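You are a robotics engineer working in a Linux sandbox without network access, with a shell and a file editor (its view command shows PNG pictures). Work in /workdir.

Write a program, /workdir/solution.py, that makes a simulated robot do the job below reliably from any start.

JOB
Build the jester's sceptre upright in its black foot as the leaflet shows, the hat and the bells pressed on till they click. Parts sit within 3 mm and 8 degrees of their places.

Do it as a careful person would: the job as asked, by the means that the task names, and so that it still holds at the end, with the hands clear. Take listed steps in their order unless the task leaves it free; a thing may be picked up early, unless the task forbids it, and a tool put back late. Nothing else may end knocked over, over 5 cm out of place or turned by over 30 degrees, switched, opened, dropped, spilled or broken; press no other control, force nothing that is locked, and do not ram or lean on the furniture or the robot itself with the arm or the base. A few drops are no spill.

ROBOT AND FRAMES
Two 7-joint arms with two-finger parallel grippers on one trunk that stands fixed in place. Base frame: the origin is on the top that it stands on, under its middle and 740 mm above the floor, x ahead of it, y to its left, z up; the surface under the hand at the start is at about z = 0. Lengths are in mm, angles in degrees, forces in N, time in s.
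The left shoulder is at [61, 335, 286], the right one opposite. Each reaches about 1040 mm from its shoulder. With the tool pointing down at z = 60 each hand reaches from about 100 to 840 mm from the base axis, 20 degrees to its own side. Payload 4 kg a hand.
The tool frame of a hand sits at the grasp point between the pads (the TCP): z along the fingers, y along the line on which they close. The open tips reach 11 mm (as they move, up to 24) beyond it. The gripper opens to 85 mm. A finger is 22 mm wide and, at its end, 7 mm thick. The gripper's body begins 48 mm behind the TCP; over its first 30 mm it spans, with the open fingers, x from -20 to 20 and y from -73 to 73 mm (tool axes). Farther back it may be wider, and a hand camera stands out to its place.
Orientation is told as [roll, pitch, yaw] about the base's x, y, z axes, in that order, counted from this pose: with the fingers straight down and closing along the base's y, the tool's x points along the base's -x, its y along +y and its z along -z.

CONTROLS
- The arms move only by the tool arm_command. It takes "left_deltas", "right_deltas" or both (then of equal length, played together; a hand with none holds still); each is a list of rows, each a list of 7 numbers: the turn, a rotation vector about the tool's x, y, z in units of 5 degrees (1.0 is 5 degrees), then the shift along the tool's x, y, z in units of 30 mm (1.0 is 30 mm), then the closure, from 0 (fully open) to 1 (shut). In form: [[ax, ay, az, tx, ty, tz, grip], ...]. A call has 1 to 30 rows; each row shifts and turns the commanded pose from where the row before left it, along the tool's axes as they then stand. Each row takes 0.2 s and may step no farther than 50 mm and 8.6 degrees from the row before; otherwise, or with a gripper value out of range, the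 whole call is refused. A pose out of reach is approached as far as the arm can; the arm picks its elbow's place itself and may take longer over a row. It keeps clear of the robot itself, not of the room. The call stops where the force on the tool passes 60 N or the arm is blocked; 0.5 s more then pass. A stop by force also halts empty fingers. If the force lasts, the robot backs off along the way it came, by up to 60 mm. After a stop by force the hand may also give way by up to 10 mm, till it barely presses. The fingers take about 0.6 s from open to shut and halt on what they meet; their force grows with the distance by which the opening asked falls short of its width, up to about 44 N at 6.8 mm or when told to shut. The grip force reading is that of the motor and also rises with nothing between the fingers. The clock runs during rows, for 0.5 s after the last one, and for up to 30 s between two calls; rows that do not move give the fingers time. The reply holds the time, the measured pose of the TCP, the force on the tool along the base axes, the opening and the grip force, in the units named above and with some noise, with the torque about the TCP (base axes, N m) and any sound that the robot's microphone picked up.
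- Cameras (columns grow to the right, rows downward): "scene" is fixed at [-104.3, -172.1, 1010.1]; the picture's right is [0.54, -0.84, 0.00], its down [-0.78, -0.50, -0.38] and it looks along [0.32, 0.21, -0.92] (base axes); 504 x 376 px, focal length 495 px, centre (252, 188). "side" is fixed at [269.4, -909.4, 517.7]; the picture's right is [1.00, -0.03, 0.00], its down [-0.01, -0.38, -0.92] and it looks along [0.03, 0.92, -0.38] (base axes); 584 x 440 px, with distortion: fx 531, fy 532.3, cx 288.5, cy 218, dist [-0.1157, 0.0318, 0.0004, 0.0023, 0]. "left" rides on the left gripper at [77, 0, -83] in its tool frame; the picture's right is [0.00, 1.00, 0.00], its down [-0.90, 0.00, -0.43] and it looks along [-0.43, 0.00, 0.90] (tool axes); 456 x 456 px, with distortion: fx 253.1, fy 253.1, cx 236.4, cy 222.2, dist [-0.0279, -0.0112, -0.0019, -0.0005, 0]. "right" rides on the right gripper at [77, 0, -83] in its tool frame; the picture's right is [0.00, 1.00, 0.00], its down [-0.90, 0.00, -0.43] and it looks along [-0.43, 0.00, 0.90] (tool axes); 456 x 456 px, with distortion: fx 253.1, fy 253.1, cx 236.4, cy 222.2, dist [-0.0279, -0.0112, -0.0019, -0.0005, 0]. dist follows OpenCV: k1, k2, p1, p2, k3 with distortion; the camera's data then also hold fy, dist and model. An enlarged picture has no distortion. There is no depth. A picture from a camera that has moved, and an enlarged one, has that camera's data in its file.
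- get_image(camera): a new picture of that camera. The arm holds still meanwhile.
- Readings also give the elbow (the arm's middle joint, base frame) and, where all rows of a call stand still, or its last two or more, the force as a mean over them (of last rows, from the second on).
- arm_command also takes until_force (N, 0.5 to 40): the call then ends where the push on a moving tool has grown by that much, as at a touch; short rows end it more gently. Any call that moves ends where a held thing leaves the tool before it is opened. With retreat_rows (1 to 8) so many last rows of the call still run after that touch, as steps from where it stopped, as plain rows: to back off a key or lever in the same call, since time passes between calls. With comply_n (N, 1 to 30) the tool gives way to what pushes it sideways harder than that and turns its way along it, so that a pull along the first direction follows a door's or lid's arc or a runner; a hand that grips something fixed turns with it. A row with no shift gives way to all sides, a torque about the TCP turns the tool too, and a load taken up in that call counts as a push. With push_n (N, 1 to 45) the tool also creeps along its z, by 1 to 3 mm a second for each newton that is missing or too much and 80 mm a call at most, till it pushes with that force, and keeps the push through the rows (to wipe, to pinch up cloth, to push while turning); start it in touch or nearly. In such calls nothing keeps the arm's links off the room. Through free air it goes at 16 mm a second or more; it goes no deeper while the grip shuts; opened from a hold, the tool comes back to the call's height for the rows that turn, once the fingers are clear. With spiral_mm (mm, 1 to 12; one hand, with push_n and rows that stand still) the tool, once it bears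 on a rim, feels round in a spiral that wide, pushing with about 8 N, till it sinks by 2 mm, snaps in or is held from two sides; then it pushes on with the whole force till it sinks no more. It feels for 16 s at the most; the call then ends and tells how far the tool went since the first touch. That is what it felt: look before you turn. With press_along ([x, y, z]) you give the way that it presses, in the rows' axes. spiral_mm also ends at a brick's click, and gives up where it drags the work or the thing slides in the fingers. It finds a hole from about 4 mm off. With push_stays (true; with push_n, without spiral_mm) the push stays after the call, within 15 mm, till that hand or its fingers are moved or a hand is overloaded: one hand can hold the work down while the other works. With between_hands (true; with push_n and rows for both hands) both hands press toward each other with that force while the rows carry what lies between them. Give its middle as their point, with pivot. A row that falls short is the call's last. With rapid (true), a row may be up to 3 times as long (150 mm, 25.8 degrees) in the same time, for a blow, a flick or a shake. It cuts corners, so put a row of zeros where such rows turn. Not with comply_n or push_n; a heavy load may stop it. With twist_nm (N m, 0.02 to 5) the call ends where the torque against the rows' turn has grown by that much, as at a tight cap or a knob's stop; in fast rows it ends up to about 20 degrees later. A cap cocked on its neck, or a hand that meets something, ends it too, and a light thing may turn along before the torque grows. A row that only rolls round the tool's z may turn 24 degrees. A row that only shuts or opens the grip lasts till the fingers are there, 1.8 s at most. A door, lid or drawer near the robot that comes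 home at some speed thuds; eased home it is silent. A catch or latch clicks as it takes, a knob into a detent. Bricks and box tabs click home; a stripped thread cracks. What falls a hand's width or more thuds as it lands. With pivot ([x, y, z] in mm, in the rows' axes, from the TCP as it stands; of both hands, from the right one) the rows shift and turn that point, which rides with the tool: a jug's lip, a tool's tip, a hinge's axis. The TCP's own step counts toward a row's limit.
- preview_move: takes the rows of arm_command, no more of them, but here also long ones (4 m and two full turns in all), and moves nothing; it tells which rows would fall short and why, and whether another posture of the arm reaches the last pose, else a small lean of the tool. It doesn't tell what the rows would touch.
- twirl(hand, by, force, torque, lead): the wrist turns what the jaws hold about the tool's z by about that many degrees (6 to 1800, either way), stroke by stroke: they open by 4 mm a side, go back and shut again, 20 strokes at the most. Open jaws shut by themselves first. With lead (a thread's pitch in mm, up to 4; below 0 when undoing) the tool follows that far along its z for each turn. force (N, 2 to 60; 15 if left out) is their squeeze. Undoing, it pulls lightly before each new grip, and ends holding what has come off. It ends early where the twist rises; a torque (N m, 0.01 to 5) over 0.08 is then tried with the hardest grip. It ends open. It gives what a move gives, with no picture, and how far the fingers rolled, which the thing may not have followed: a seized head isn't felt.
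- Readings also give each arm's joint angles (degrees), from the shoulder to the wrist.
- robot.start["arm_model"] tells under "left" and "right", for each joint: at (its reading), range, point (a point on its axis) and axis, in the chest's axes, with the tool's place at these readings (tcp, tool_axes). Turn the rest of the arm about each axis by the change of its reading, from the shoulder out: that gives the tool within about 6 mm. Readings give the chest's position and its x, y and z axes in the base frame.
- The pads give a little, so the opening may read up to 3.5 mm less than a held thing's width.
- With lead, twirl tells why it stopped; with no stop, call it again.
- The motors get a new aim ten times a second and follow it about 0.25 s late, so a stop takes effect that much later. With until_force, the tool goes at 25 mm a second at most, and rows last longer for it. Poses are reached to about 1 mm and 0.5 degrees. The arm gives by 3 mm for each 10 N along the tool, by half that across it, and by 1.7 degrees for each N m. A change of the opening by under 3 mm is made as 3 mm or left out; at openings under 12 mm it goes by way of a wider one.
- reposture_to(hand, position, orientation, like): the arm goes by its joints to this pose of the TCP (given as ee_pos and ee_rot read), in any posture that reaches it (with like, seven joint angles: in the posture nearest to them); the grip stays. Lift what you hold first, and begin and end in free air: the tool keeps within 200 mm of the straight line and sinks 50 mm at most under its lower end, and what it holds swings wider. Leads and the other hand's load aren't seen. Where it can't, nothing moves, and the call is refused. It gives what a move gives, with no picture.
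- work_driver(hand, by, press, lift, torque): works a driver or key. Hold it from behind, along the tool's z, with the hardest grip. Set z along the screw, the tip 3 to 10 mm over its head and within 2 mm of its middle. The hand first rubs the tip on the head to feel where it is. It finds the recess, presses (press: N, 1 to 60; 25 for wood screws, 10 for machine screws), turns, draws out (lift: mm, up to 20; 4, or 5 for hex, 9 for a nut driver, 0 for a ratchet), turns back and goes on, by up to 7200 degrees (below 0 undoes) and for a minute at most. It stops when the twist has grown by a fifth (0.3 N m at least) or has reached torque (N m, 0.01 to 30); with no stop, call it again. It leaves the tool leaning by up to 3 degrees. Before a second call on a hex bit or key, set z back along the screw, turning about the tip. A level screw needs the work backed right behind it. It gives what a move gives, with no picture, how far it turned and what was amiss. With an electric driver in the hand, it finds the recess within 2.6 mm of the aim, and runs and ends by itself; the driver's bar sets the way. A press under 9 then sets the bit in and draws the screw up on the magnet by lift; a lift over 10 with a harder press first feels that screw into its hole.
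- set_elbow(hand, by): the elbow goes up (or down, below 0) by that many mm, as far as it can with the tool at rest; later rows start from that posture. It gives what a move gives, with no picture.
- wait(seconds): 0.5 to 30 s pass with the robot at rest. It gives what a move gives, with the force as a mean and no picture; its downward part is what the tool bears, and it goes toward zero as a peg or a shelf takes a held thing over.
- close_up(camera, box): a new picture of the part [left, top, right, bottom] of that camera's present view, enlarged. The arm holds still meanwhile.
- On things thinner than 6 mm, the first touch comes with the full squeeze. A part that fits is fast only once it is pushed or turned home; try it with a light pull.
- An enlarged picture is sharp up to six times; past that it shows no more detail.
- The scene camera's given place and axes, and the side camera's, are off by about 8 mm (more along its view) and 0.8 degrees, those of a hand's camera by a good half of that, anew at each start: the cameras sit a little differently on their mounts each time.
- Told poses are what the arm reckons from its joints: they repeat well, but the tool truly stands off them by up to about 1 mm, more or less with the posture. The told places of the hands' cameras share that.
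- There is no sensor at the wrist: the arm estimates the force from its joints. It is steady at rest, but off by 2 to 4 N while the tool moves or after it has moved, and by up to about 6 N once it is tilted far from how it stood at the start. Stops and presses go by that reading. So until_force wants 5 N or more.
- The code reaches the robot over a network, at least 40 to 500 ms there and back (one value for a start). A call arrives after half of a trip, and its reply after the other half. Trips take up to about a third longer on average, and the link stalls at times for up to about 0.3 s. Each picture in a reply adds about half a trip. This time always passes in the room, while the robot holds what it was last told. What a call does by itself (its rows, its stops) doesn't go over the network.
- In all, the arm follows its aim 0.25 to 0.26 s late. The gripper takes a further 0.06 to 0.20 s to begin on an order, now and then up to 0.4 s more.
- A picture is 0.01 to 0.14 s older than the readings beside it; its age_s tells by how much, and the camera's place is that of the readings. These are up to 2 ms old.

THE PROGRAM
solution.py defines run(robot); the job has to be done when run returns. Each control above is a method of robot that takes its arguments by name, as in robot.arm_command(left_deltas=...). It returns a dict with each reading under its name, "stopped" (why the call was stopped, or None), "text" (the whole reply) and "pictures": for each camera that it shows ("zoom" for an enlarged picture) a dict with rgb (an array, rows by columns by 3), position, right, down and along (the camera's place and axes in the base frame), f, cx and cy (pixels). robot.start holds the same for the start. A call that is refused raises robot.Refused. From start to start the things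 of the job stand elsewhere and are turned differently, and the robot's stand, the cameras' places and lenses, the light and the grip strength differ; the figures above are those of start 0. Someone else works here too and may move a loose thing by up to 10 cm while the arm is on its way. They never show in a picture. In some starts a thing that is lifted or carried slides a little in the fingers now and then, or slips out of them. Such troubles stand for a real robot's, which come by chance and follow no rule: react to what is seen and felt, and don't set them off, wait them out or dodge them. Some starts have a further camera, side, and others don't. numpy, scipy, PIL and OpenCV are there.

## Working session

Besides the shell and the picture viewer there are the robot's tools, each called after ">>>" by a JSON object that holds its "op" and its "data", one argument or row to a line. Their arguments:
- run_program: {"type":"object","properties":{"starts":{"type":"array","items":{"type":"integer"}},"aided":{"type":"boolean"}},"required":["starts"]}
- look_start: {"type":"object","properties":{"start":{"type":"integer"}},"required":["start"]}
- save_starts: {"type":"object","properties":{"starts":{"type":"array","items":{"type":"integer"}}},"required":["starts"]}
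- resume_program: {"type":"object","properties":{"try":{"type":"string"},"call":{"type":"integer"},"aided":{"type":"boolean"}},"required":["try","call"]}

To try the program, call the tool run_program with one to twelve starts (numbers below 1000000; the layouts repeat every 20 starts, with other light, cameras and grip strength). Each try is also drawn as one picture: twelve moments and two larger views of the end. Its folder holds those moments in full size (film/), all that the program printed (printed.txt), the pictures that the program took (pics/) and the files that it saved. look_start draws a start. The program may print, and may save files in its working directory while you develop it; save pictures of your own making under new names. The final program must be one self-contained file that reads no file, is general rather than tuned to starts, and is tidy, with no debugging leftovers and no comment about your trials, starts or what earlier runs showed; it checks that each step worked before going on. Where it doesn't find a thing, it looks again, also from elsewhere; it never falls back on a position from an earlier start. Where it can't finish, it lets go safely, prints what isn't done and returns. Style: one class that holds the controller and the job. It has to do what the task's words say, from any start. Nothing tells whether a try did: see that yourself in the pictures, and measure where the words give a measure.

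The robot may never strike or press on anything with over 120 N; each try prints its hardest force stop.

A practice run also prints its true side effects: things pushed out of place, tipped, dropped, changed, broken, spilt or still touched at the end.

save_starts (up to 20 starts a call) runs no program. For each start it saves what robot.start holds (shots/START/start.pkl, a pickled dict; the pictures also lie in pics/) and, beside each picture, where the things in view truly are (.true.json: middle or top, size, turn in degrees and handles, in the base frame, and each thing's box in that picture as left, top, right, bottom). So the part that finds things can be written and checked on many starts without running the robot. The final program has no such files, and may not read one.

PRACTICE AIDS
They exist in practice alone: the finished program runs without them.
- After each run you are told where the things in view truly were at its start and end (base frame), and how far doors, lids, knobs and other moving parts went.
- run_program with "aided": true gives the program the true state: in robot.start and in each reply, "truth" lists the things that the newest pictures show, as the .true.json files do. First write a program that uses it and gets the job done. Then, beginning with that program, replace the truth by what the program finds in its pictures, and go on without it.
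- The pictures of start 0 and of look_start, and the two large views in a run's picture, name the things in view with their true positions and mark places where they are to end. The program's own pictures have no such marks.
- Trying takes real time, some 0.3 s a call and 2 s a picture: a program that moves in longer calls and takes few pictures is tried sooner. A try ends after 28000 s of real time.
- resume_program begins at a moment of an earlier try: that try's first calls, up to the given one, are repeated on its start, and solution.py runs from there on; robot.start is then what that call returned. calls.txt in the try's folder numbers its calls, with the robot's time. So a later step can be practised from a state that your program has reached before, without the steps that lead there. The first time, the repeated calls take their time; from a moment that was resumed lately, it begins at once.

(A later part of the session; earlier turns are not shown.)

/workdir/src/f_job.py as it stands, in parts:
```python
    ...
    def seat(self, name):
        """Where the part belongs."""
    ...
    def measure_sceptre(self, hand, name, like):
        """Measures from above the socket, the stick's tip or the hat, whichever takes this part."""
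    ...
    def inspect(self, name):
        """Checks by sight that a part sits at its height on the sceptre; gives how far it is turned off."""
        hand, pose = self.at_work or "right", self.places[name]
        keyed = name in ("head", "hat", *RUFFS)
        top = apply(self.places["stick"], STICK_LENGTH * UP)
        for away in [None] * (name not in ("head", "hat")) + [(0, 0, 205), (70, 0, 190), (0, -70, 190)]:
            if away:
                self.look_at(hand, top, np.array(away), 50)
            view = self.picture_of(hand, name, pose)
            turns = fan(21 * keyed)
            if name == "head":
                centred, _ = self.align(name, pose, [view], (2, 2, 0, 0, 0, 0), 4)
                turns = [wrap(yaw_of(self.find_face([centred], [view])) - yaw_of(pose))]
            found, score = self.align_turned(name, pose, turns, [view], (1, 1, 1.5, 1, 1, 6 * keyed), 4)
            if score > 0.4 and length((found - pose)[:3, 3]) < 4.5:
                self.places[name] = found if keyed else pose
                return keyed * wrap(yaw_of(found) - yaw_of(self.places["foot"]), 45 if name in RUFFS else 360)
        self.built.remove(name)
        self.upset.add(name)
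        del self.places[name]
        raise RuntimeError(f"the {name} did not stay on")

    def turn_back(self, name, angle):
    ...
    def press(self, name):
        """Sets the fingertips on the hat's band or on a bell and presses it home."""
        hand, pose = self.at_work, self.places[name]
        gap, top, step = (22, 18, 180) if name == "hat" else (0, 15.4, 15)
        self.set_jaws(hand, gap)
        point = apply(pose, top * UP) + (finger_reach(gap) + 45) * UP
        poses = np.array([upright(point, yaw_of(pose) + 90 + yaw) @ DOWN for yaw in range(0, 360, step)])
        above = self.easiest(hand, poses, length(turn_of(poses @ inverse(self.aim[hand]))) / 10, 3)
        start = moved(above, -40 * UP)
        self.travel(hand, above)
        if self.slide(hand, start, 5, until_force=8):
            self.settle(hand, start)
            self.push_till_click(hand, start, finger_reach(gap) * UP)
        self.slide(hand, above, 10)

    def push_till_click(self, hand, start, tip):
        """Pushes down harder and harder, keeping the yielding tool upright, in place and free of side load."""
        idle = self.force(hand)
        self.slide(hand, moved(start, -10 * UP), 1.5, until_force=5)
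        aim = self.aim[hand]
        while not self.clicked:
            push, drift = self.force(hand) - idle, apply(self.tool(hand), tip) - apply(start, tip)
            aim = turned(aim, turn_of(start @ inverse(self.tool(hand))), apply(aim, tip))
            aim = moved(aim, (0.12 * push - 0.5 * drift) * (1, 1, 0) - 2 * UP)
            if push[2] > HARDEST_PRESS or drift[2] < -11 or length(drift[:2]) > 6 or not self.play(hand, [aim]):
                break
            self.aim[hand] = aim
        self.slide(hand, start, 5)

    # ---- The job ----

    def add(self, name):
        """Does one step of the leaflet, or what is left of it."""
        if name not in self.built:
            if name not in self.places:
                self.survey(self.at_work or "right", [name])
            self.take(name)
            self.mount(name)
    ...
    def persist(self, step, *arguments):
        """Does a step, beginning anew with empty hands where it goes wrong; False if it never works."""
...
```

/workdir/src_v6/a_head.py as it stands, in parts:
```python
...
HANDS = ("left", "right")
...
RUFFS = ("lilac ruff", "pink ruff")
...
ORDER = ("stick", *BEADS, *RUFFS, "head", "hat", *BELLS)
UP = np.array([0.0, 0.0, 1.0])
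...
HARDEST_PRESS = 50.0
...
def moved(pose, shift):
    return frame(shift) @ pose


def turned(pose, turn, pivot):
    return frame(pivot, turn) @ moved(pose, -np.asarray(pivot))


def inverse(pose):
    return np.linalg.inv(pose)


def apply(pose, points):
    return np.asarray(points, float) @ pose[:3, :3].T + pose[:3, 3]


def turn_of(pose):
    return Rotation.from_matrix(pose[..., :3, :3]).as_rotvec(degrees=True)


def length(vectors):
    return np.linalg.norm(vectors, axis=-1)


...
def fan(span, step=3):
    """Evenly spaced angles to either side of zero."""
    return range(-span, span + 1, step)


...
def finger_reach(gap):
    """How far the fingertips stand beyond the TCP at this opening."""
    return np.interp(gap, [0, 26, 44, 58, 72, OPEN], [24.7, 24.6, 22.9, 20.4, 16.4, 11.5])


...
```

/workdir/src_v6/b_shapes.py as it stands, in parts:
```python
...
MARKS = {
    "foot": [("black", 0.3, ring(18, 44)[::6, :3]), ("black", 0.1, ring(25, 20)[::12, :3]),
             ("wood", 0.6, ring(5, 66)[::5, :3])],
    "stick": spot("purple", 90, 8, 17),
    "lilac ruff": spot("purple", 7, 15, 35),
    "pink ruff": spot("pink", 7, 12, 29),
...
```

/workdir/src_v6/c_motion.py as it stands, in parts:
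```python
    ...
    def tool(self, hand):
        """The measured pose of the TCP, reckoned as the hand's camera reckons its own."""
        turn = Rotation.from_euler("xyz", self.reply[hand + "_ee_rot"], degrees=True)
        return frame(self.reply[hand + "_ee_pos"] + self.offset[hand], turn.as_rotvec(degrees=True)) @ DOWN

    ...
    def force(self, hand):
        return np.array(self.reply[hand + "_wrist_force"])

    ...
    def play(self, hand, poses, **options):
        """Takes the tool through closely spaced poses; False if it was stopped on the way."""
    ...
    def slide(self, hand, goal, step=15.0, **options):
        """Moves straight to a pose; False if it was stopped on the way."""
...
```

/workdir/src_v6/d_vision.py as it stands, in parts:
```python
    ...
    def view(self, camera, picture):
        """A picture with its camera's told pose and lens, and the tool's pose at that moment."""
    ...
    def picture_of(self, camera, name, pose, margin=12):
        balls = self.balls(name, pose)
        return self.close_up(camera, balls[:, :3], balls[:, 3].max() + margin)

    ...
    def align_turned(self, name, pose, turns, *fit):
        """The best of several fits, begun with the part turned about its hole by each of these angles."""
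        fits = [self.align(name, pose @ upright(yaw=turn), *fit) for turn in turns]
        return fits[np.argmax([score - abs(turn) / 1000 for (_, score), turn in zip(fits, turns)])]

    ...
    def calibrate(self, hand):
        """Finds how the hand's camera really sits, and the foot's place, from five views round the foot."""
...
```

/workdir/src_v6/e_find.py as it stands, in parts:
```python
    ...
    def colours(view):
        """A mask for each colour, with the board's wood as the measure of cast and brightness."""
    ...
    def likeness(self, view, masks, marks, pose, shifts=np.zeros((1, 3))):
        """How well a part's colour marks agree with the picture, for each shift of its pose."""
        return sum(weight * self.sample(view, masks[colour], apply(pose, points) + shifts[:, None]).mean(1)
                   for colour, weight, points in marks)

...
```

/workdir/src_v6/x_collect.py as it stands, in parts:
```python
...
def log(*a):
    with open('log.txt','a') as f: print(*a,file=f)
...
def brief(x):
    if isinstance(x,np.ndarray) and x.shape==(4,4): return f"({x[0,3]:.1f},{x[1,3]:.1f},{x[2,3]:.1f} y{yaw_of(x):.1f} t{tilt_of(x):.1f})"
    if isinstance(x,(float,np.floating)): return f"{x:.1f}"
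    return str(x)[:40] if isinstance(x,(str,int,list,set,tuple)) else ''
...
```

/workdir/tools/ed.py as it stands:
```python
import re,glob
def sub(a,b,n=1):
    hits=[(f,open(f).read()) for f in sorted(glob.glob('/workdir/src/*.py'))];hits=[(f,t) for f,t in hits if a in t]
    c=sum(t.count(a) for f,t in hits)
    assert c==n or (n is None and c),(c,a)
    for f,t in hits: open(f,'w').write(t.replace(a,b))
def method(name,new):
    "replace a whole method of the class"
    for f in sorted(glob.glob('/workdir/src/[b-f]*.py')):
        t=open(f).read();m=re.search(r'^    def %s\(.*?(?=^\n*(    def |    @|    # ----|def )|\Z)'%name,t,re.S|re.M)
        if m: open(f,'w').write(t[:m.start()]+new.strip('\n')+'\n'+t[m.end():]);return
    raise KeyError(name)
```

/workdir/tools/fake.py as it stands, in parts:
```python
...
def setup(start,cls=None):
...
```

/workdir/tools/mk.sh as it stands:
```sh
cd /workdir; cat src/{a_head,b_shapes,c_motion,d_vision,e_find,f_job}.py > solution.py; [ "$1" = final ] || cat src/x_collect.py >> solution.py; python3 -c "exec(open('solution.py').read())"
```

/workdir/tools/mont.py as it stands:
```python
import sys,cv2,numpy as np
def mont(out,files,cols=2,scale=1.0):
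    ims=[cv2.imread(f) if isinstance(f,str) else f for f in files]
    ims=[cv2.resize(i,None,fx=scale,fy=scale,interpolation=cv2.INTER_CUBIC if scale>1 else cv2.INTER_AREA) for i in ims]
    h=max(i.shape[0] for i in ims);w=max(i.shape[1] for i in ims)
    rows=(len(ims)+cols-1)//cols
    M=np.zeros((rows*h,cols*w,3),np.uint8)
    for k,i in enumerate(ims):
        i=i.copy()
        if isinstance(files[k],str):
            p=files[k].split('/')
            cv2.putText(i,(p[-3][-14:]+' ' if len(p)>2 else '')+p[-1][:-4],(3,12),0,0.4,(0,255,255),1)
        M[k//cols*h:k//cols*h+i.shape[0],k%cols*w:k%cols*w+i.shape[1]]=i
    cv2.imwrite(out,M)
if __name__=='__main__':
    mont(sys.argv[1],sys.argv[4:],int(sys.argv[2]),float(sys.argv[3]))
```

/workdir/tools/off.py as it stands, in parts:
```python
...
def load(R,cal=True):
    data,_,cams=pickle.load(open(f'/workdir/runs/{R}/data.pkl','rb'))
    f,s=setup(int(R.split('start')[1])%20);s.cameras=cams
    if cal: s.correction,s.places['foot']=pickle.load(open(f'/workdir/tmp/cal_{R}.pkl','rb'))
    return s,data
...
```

View /workdir/tmp/a.png

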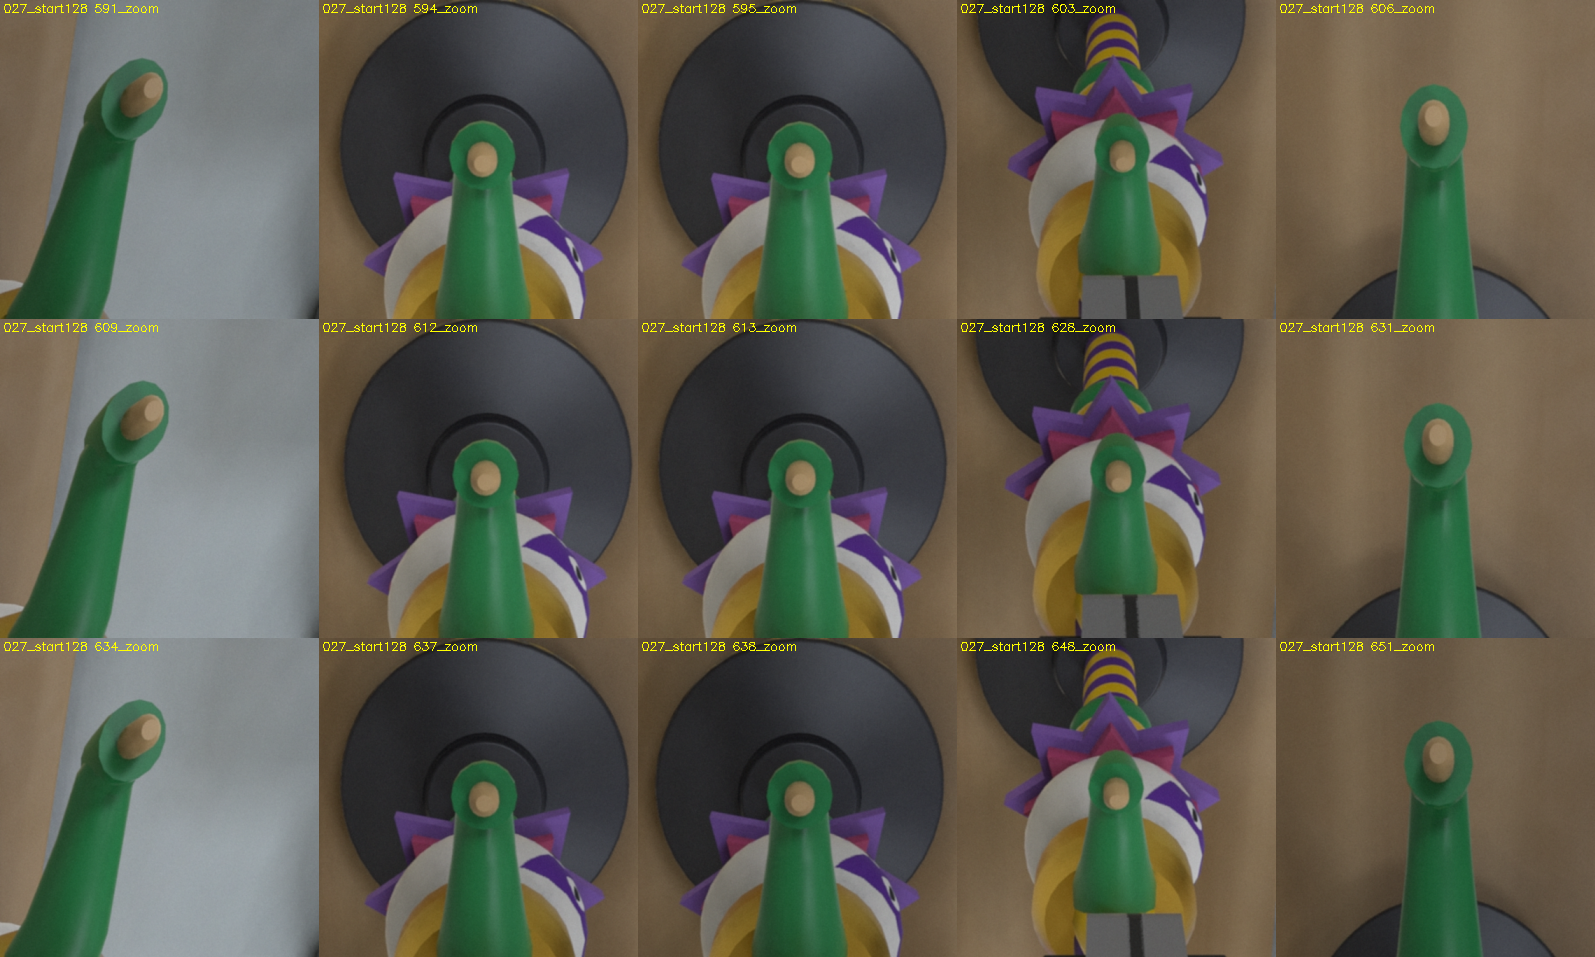

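```bash
cd /workdir; export OMP_NUM_THREADS=1 OPENBLAS_NUM_THREADS=1
cat > tmp/insp.py <<'EOF'
exec(open('/workdir/tools/off.py').read())
out=[]
for p in sorted(glob.glob('runs/01[34]_*/data.pkl')+glob.glob('runs/022_*/data.pkl'))[int(sys.argv[1])::2]:
    R=p.split('/')[1];s,data=load(R,False)
    for i,d in enumerate(data):
        if d[0]!='inspect': continue
        s.places=dict(d[4]);s.correction=d[5];v=d[2];v.colours=v.slopes=None
        s.built=[n for n in ORDER if n in s.places and length((s.places[n]-s.places['foot'])[:2,3])<48]
        n=s.built[-1]
        cases=[(n,s.places[n],1)]
        if len(s.built)<11: m=ORDER[len(s.built)];cases.append((m,s.seat(m),0))
        for m,P,pos in cases:
            marks=[k for k in MARKS[m] if k[1]>0]
            col=float(s.likeness(v,s.colours(v),marks,P)[0])
            F,sc=s.align_turned(m,P,fan(21*(m in('hat',*RUFFS)),7),[v],(1,1,1.5,1,1,6*(m in('head','hat',*RUFFS))),4)
            out.append((R,i,m,pos,col,sc,length((F-P)[:3,3])))
pickle.dump(out,open(f'tmp/insp{sys.argv[1]}.pkl','wb'))
EOF
(python3 tmp/insp.py 0 & python3 tmp/insp.py 1; wait)
cat > tmp/insp2.py <<'EOF'
import pickle,numpy as np
o=pickle.load(open('tmp/insp0.pkl','rb'))+pickle.load(open('tmp/insp1.pkl','rb'))
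for n in dict.fromkeys(x[2] for x in o):
    for pos in(1,0):
        a=[x for x in o if x[2]==n and x[3]==pos]
        if not a: continue
        c=np.sort([x[4] for x in a]);e=np.sort([x[5] for x in a])
        print(f'{n:12}',pos,len(a),'colour',(c[:6] if pos else c[::-1][:6]).round(2),'edge',(e[:6] if pos else e[::-1][:6]).round(2),[(x[0][-3:],x[1]) for x in sorted(a,key=lambda x:x[4])[:2]] if pos else '')
EOF
python3 tmp/insp2.py
```

```text
stick        1 32 colour [0.75 0.75 0.75 0.75 0.75 0.75] edge [0.68 0.7  0.7  0.72 0.73 0.74] [('t22', 22), ('t24', 22)]
green bead   1 32 colour [0.83 0.83 0.83 0.83 0.83 0.83] edge [0.68 0.69 0.7  0.7  0.72 0.72] [('t22', 31), ('t24', 66)]
green bead   0 32 colour [0. 0. 0. 0. 0. 0.] edge [0.26 0.26 0.26 0.25 0.25 0.23] 
yellow bead  1 32 colour [0.83 0.83 0.83 0.83 0.83 0.83] edge [0.68 0.7  0.72 0.73 0.73 0.73] [('t20', 40), ('t24', 75)]
yellow bead  0 32 colour [0. 0. 0. 0. 0. 0.] edge [0.21 0.19 0.19 0.18 0.18 0.17] 
red bead     1 32 colour [0.83 0.83 0.83 0.83 0.83 0.83] edge [0.69 0.72 0.72 0.73 0.73 0.73] [('t20', 49), ('t24', 84)]
red bead     0 32 colour [0. 0. 0. 0. 0. 0.] edge [0.22 0.2  0.2  0.19 0.18 0.17] 
lilac ruff   1 36 colour [0.83 0.83 0.83 0.83 0.83 0.83] edge [0.81 0.81 0.82 0.82 0.82 0.83] [('t22', 58), ('t24', 93)]
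lilac ruff   0 32 colour [0. 0. 0. 0. 0. 0.] edge [0.2  0.19 0.18 0.17 0.17 0.17] 
pink ruff    1 32 colour [0.83 0.83 0.83 0.83 0.83 0.83] edge [0.79 0.8  0.82 0.83 0.84 0.84] [('t20', 67), ('t22', 67)]
pink ruff    0 36 colour [0. 0. 0. 0. 0. 0.] edge [0.27 0.25 0.24 0.24 0.24 0.23] 
head         1 36 colour [1. 1. 1. 1. 1. 1.] edge [0.63 0.64 0.65 0.78 0.78 0.78] [('t20', 76), ('t22', 76)]
head         0 32 colour [0.33 0.33 0.33 0.33 0.17 0.17] edge [0.19 0.18 0.14 0.13 0.13 0.12] 
hat          1 88 colour [0.55 0.55 0.69 0.7  0.72 0.72] edge [0.43 0.81 0.81 0.81 0.81 0.82] [('100', 90), ('t36', 85)]
hat          0 36 colour [0.08 0.08 0.08 0.08 0.08 0.08] edge [0.25 0.23 0.22 0.22 0.22 0.21] 
bell 1       1 64 colour [0.83 0.83 0.83 0.83 0.83 0.92] edge [0.53 0.55 0.56 0.57 0.6  0.61] [('t29', 103), ('t35', 96)]
bell 1       0 88 colour [1. 1. 1. 1. 1. 1.] edge [0.57 0.55 0.54 0.54 0.54 0.53] 
bell 2       1 64 colour [0.83 0.83 0.92 0.92 0.92 0.92] edge [0.57 0.57 0.57 0.59 0.62 0.62] [('t39', 108), ('t31', 106)]
bell 2       0 64 colour [0. 0. 0. 0. 0. 0.] edge [0.35 0.33 0.29 0.22 0.2  0.15] 
bell 3       1 66 colour [0.83 0.92 0.92 0.92 0.92 0.92] edge [0.56 0.56 0.56 0.57 0.59 0.61] [('t38', 117), ('t20', 116)]
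bell 3       0 64 colour [0. 0. 0. 0. 0. 0.] edge [0. 0. 0. 0. 0. 0.] 
```

```bash
cd /workdir; export OMP_NUM_THREADS=1 OPENBLAS_NUM_THREADS=1; cat > tmp/e.py <<'EOF'
exec(open('/workdir/tools/ed.py').read())
sub('''        """Checks by sight that a part sits at its height on the sceptre; gives how far it is turned off."""
        hand, pose = self.at_work or "right", self.places[name]
        keyed = name in ("head", "hat", *RUFFS)
''','''        """Checks by colour and outline that a part sits on the sceptre; gives how far it is turned off."""
        hand, pose = self.at_work or "right", self.places[name]
        keyed, marks = name in ("head", "hat", *RUFFS), [mark for mark in MARKS[name] if mark[1] > 0]
''')
sub('''            view = self.picture_of(hand, name, pose)
            turns = fan(21 * keyed)
''','''            view = self.picture_of(hand, name, pose)
            if self.likeness(view, self.colours(view), marks, pose) < 0.3:
                continue
            turns = fan(21 * keyed)
''')
sub('''        self.built.remove(name)
        self.upset.add(name)
        del self.places[name]
        raise RuntimeError(f"the {name} did not stay on")
''','''        self.note_missing(name)
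        raise RuntimeError(f"the {name} did not stay on")

    def note_missing(self, name):
        """Counts a part as fallen off the sceptre, to be looked for anew."""
        self.built.remove(name)
        self.upset.add(name)
        del self.places[name]
''')
sub('''        """Sets the fingertips on the hat's band or on a bell and presses it home."""
        hand, pose = self.at_work, self.places[name]
''','''        """Sets the fingertips on the hat's band or on a bell and presses it home."""
        hand, pose, felt = self.at_work, self.places[name], True
''')
sub('''            self.push_till_click(hand, start, finger_reach(gap) * UP)
        self.slide(hand, above, 10)
''','''            felt = self.push_till_click(hand, start, finger_reach(gap) * UP)
        self.slide(hand, above, 10)
        if not felt:
            self.note_missing(name)
            raise RuntimeError(f"the fingertips feel no {name} on the sceptre")
''')
method('push_till_click','''
    def push_till_click(self, hand, start, tip):
        """Pushes down harder and harder, keeping the yielding tool upright, in place and free of side load.

        False if the fingertips sank past the part's top without meeting it.
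        """
        idle, felt = self.force(hand), True
        self.slide(hand, moved(start, -10 * UP), 1.5, until_force=5)
        aim = self.aim[hand]
        while not self.clicked:
            push, drift = self.force(hand) - idle, apply(self.tool(hand), tip) - apply(start, tip)
            if drift[2] < -11:
                felt = push[2] > 10
                break
            aim = turned(aim, turn_of(start @ inverse(self.tool(hand))), apply(aim, tip))
            aim = moved(aim, (0.12 * push - 0.5 * drift) * (1, 1, 0) - 2 * UP)
            if push[2] > HARDEST_PRESS or length(drift[:2]) > 6 or not self.play(hand, [aim]):
                break
            self.aim[hand] = aim
        self.slide(hand, start, 5)
        return felt
''')
EOF
python3 tmp/e.py; bash tools/mk.sh final; python3 tools/lint.py
python3 - <<'EOF'
import glob,os
pics=sorted(os.path.basename(p) for p in glob.glob('runs/027_start128/pics/*.png') if '000_' not in p)
calls=[l.split() for l in open('runs/027_start128/calls.txt')]
pc=[c for c in calls if c[-1] in('close_up','get_image')]
print([(p[:-4],c[0]) for p,c in zip(pics,pc)][:14]);print([(p[:-4],c[0]) for p,c in zip(pics,pc)][-42:-22])
EOF
P=runs/027_start128/pics; python3 tools/mont.py tmp/a.png 6 0.55 $(ls $P/*.png | tail -42 | head -12)
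```

```text
undefined attrs set() unused {'build', '__init__'}
unused globals set()
mount undefined {'trouble'} unused set()
persist undefined {'trouble'} unused set()
[('010_right', '8'), ('013_zoom', '11'), ('021_zoom', '17'), ('024_zoom', '20'), ('028_zoom', '23'), ('033_zoom', '27'), ('037_zoom', '30'), ('046_zoom', '36'), ('050_zoom', '40'), ('056_zoom', '44'), ('061_zoom', '48'), ('065_zoom', '51'), ('068_zoom', '54'), ('072_zoom', '57')]
[('485_zoom', '438'), ('494_zoom', '446'), ('497_zoom', '449'), ('513_zoom', '465'), ('519_left', '470'), ('520_zoom', '471'), ('524_zoom', '475'), ('531_zoom', '482'), ('534_zoom', '485'), ('539_zoom', '490'), ('542_zoom', '493'), ('545_zoom', '496'), ('549_zoom', '499'), ('561_zoom', '511'), ('564_zoom', '514'), ('567_zoom', '517'), ('570_zoom', '520'), ('571_zoom', '521'), ('585_zoom', '534'), ('588_zoom', '537')]
```

View /workdir/tmp/a.png

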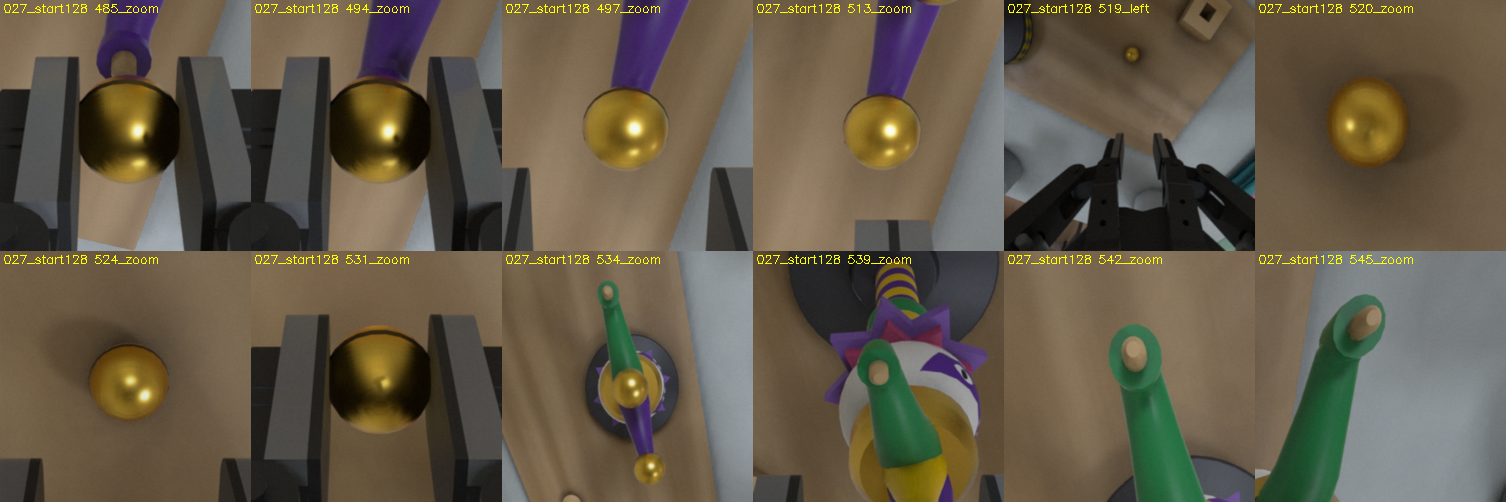

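```bash
cd /workdir; export OMP_NUM_THREADS=1 OPENBLAS_NUM_THREADS=1; rm -rf src_v7; cp -r src src_v7
cat > tmp/mk128.py <<'EOF'
exec(open('/workdir/tools/off.py').read())
f,s=setup(8)
def pic(n,cam):
    j=json.load(open(f'runs/027_start128/pics/{n}_zoom.json'));j['rgb']=cv2.imread(f'runs/027_start128/pics/{n}_zoom.png')[...,::-1].copy()
    return s.view(cam,j)
it=iter('021 024 028 033 037 046 050 056 061 065 534'.split())
s.look_at=lambda *a,**k:None;s.picture_of=lambda h,*a:pic(next(it),h)
for h in HANDS: s.calibrate(h);print(s.correction[h][:3,3],brief(s.places['foot']))
for n in ORDER:
    if n=='bell 1': s.measure_sceptre('left',n,None);print(brief(s.places['hat']))
    s.places[n]=s.seat(n);s.built.append(n)
pickle.dump(([('',None,SimpleNamespace(camera='left'),{},s.places,s.correction,None)],None,s.cameras),open('runs/027_start128/data.pkl','wb'))
EOF
python3 tmp/mk128.py
cat > tmp/code3.txt <<'EOF'
s.finished.remove('bell 3');keep=s.places['bell 3']
try: s.press('bell 3')
except RuntimeError as e: print('feel test:',e);s.built.append('bell 3');s.places['bell 3']=keep
print(s.persist(s.add,'bell 3'),s.persist(s.draw_back))
EOF
python3 tools/resume.py 027_128 0 < tmp/code3.txt
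```

```text
[-3.89  4.7  -5.2 ] (248.3,31.0,11.0 y-0.0 t0.0)
[-3.98 -2.74  1.99] (248.3,30.2,11.0 y-0.3 t0.0)
(248.3,30.9,211.7 y-0.1 t0.3)
```

>>> {"op": "resume_program", "data": {
  "try": "027_start128",
  "call": 490
}}

```text
start 128: the program ran to its end; ended at 1060 s after 231 calls; force stops 0; side effects: none; picture: runs/028_start128/film.png
truly, at the start (base frame, mm): striped stick middle [368.0, -185.0, 117.0], turned -90.0 degrees; green bead middle [223.0, 156.0, 19.0], turned 31.0 degrees; yellow bead middle [302.0, 109.0, 19.0], turned 80.0 degrees; red bead middle [291.0, 167.0, 19.0], turned -90.0 degrees; large lilac ruff middle [358.0, 140.0, 23.0], turned -90.0 degrees; small pink ruff middle [348.0, 230.0, 23.0], turned -90.0 degrees; jester head middle [358.0, 30.0, 30.0], turned -90.0 degrees; jester hat middle [338.0, -85.0, 36.0], turned -90.0 degrees; gold bell middle [296.0, -138.0, 19.0], turned -21.0 degrees; gold bell middle [280.0, -177.0, 19.0], turned -9.0 degrees; gold bell middle [208.0, -126.0, 19.0], turned -178.0 degrees; sceptre leaflet middle [559.0, 61.0, 133.0], turned -94.0 degrees; teal painting t-shirt middle [520.0, -464.0, 36.0], its own corners (two of the hem, then the upper outer ends) [[599.0, -460.0, 5.0], [527.0, -468.0, 5.0], [471.0, -366.0, 5.0], [575.0, -541.0, 5.0]], the middle of its top edge [436.0, -441.0, 9.0], 20% lying open; shirt basket middle [523.0, -455.0, 45.0], turned 90.0 degrees; sceptre work board middle [293.0, 30.0, 18.0], turned -90.0 degrees; iron foot middle [248.0, 30.0, 26.0], turned -90.0 degrees
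truly, at the end (base frame, mm): striped stick middle [248.0, 30.0, 123.0], turned -90.0 degrees; green bead middle [248.0, 30.0, 119.0], turned 22.0 degrees; yellow bead middle [248.0, 30.0, 134.0], turned 77.0 degrees; red bead middle [248.0, 31.0, 150.0], turned -93.0 degrees; large lilac ruff middle [248.0, 31.0, 162.0], turned -87.0 degrees; small pink ruff middle [248.0, 31.0, 169.0], turned -88.0 degrees; jester head middle [248.0, 30.0, 191.0], turned -87.0 degrees; jester hat middle [248.0, 30.0, 236.0], turned -88.0 degrees; gold bell middle [249.0, -10.0, 258.0], turned 45.0 degrees; gold bell middle [248.0, 30.0, 263.0], turned -6.0 degrees; gold bell middle [247.0, 70.0, 258.0], turned 123.0 degrees; folded teal t-shirt middle [263.0, -505.0, 31.0], turned -89.0 degrees; red tape gun middle [137.0, -736.0, 29.0], turned 10.0 degrees; folded teal t-shirt middle [273.0, -501.0, 10.0], turned -91.0 degrees; teal painting t-shirt middle [520.0, -464.0, 36.0], its own corners (two of the hem, then the upper outer ends) [[599.0, -460.0, 5.0], [527.0, -468.0, 5.0], [471.0, -366.0, 5.0], [575.0, -541.0, 5.0]], the middle of its top edge [436.0, -441.0, 9.0], 20% lying open; brown carton left top flap middle [228.0, -910.0, 8.0], turned to 0.0 degrees (shut 90.0, open 0.0)
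truly, parts that move: brown carton left top flap turns from 90 (shut) to 0 (open) degrees: 0 at the start, 0 to 0 on the way, 0 at the end
feel test: the fingertips feel no bell 3 on the sceptre
Trouble: the bell 3 did not stay on
True True
```

```bash
cd /workdir; bash tools/mk.sh final; cut -c1-170 runs/028_start128/log.txt | head -90
```

```text
  press #3 bell 3
  put_back #17
 add #17 bell 3
  inspect #17 bell 3
FAIL add #27 the bell 3 did not stay on
  put_back #27
 add #27 bell 3
  survey #27 left ['bell 3']
    locate bell 3 5 (98.9,187.8,0.0 y0.0 t0.0) 
  examine #34 right bell 3 (98.9,187.8,26.2 y30.0 t180.0)
  park #34 left
    fit bell 3 7 (100.2,188.3,0.1 y-0.0 t0.0) 1.00 
    fit ball of bell 3 11 (100.1,188.3,1.2 y-0.0 t0.0) 0.44 
    fit ball of bell 3 11 (100.1,188.3,1.2 y-0.0 t0.0) 0.44 
    fit bell 3 11 (100.9,186.8,14.7 y-6.1 t166.4) 0.39 
    fit bell 3 7 (100.9,186.8,14.6 y-6.1 t166.4) 0.82 
    fit bell 3 12 (100.7,186.7,14.6 y-6.1 t166.4) 0.60 
  grip #66 bell 3  right 65 -30 [520.  86.  27.   0.   0. -21.]
  put_back #69
  let_go #76 (266.5,224.2,21.8 y33.6 t109.5) 25 (266.7,224.6,25.6 y33.4 t109.7) 16.3
  examine #78 right bell 3 (263.3,230.0,38.7 y56.4 t180.0)
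    locate bell 3 13 (263.9,230.8,11.0 y0.0 t0.0) 
    fit bell 3 14 (264.1,230.2,11.3 y-0.0 t0.0) 0.78 
    fit ball of bell 3 18 (264.1,230.2,12.2 y-0.0 t0.0) 0.37 
    fit ball of bell 3 18 (264.1,230.2,12.2 y-0.0 t0.0) 0.37 
    fit bell 3 18 (267.5,224.3,20.7 y0.7 t104.3) 0.33 
    fit bell 3 14 (267.5,224.3,20.7 y0.7 t104.3) 0.50 
    fit bell 3 19 (267.2,224.1,20.7 y0.7 t104.3) 0.56 
  grip #106 bell 3  right 44 15 [596.  70.  38.   0.   0. -59.]
  put_back #111
  let_go #116 (266.7,226.5,14.5 y16.2 t44.3) 25 (266.7,227.9,17.8 y16.3 t44.4) 16.8
  examine #118 right bell 3 (263.3,230.0,38.7 y43.8 t180.0)
    fit bell 3 21 (266.2,226.9,14.5 y16.2 t44.3) 0.95 
    fit ball of bell 3 25 (266.1,227.0,14.0 y16.2 t44.3) 0.43 
    fit ball of bell 3 25 (266.1,227.0,14.0 y16.2 t44.3) 0.43 
    fit bell 3 25 (266.4,227.0,14.3 y-0.3 t44.9) 0.46 
    fit bell 3 21 (266.4,227.0,14.3 y-0.3 t44.9) 0.92 
    fit bell 3 26 (265.9,226.4,14.3 y-0.3 t44.9) 0.85 
  grip #145 bell 3  right 18 0 [596.  70.  38.   0.   0. -45.]
  put_back #148
  let_go #153 (263.4,230.1,12.5 y-0.8 t1.2) 25 (263.5,229.9,15.4 y-0.8 t1.1) 16.3
  examine #155 right bell 3 (263.3,230.0,38.7 y135.8 t180.0)
    fit bell 3 28 (263.3,230.7,12.2 y-0.8 t1.2) 0.83 
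    fit ball of bell 3 32 (263.3,230.8,10.8 y-0.8 t1.2) 0.39 
    fit ball of bell 3 32 (263.3,230.8,10.9 y-0.8 t1.2) 0.40 
    fit bell 3 32 (263.6,230.9,11.0 y0.0 t3.6) 0.46 
    fit bell 3 28 (263.6,230.9,10.9 y0.0 t3.6) 1.00 
    fit bell 3 33 (263.0,230.9,10.9 y0.0 t3.6) 0.64 
  grip #177 bell 3  right 12 30 [ 596.   70.   37.    0.    0. -135.]
    fit bell 3 34 (263.6,231.7,72.4 y-0.1 t2.0) 0.68 
  measure_sceptre #182 right bell 3 (248.3,-8.9,276.5 y-135.9 t178.2)
    fit hat 35 (248.5,29.9,211.6 y-0.3 t0.4) 0.60 
  insert #185 (248.3,-9.8,250.8 y30.0 t0.0)
    fit bell 3 36 (246.6,-12.0,277.5 y29.7 t1.2) 0.86 
    fit bell 3 37 (247.3,-9.2,264.6 y30.0 t0.5) 0.86 
    fit bell 3 38 (248.9,-9.0,252.0 y30.0 t0.1) 0.86 
  let_go #199 (248.3,-9.8,250.8 y30.0 t0.0) 4.3 (248.9,-8.9,252.0 y30.0 t0.1) 16.3
  inspect #201 bell 3
    fit bell 3 39 (248.4,-10.0,250.4 y30.0 t0.1) 0.75 
  press #202 bell 3
   ! 225 arm_command heard: snap
  inspect #227 bell 3
    fit bell 3 40 (249.0,-9.4,249.6 y30.0 t0.1) 0.69 
  put_back #228
  park #228 right
real 500
```

```bash
cd /workdir; bash tools/mk.sh final; grep -c "pickle\|log(" solution.py; grep -n "pickle\|open(" solution.py; awk 'length>120' solution.py | wc -l; md5sum solution.py
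```

```text
2
0
7e1240f0e94d376f6dcde7ee153e985c  solution.py
```

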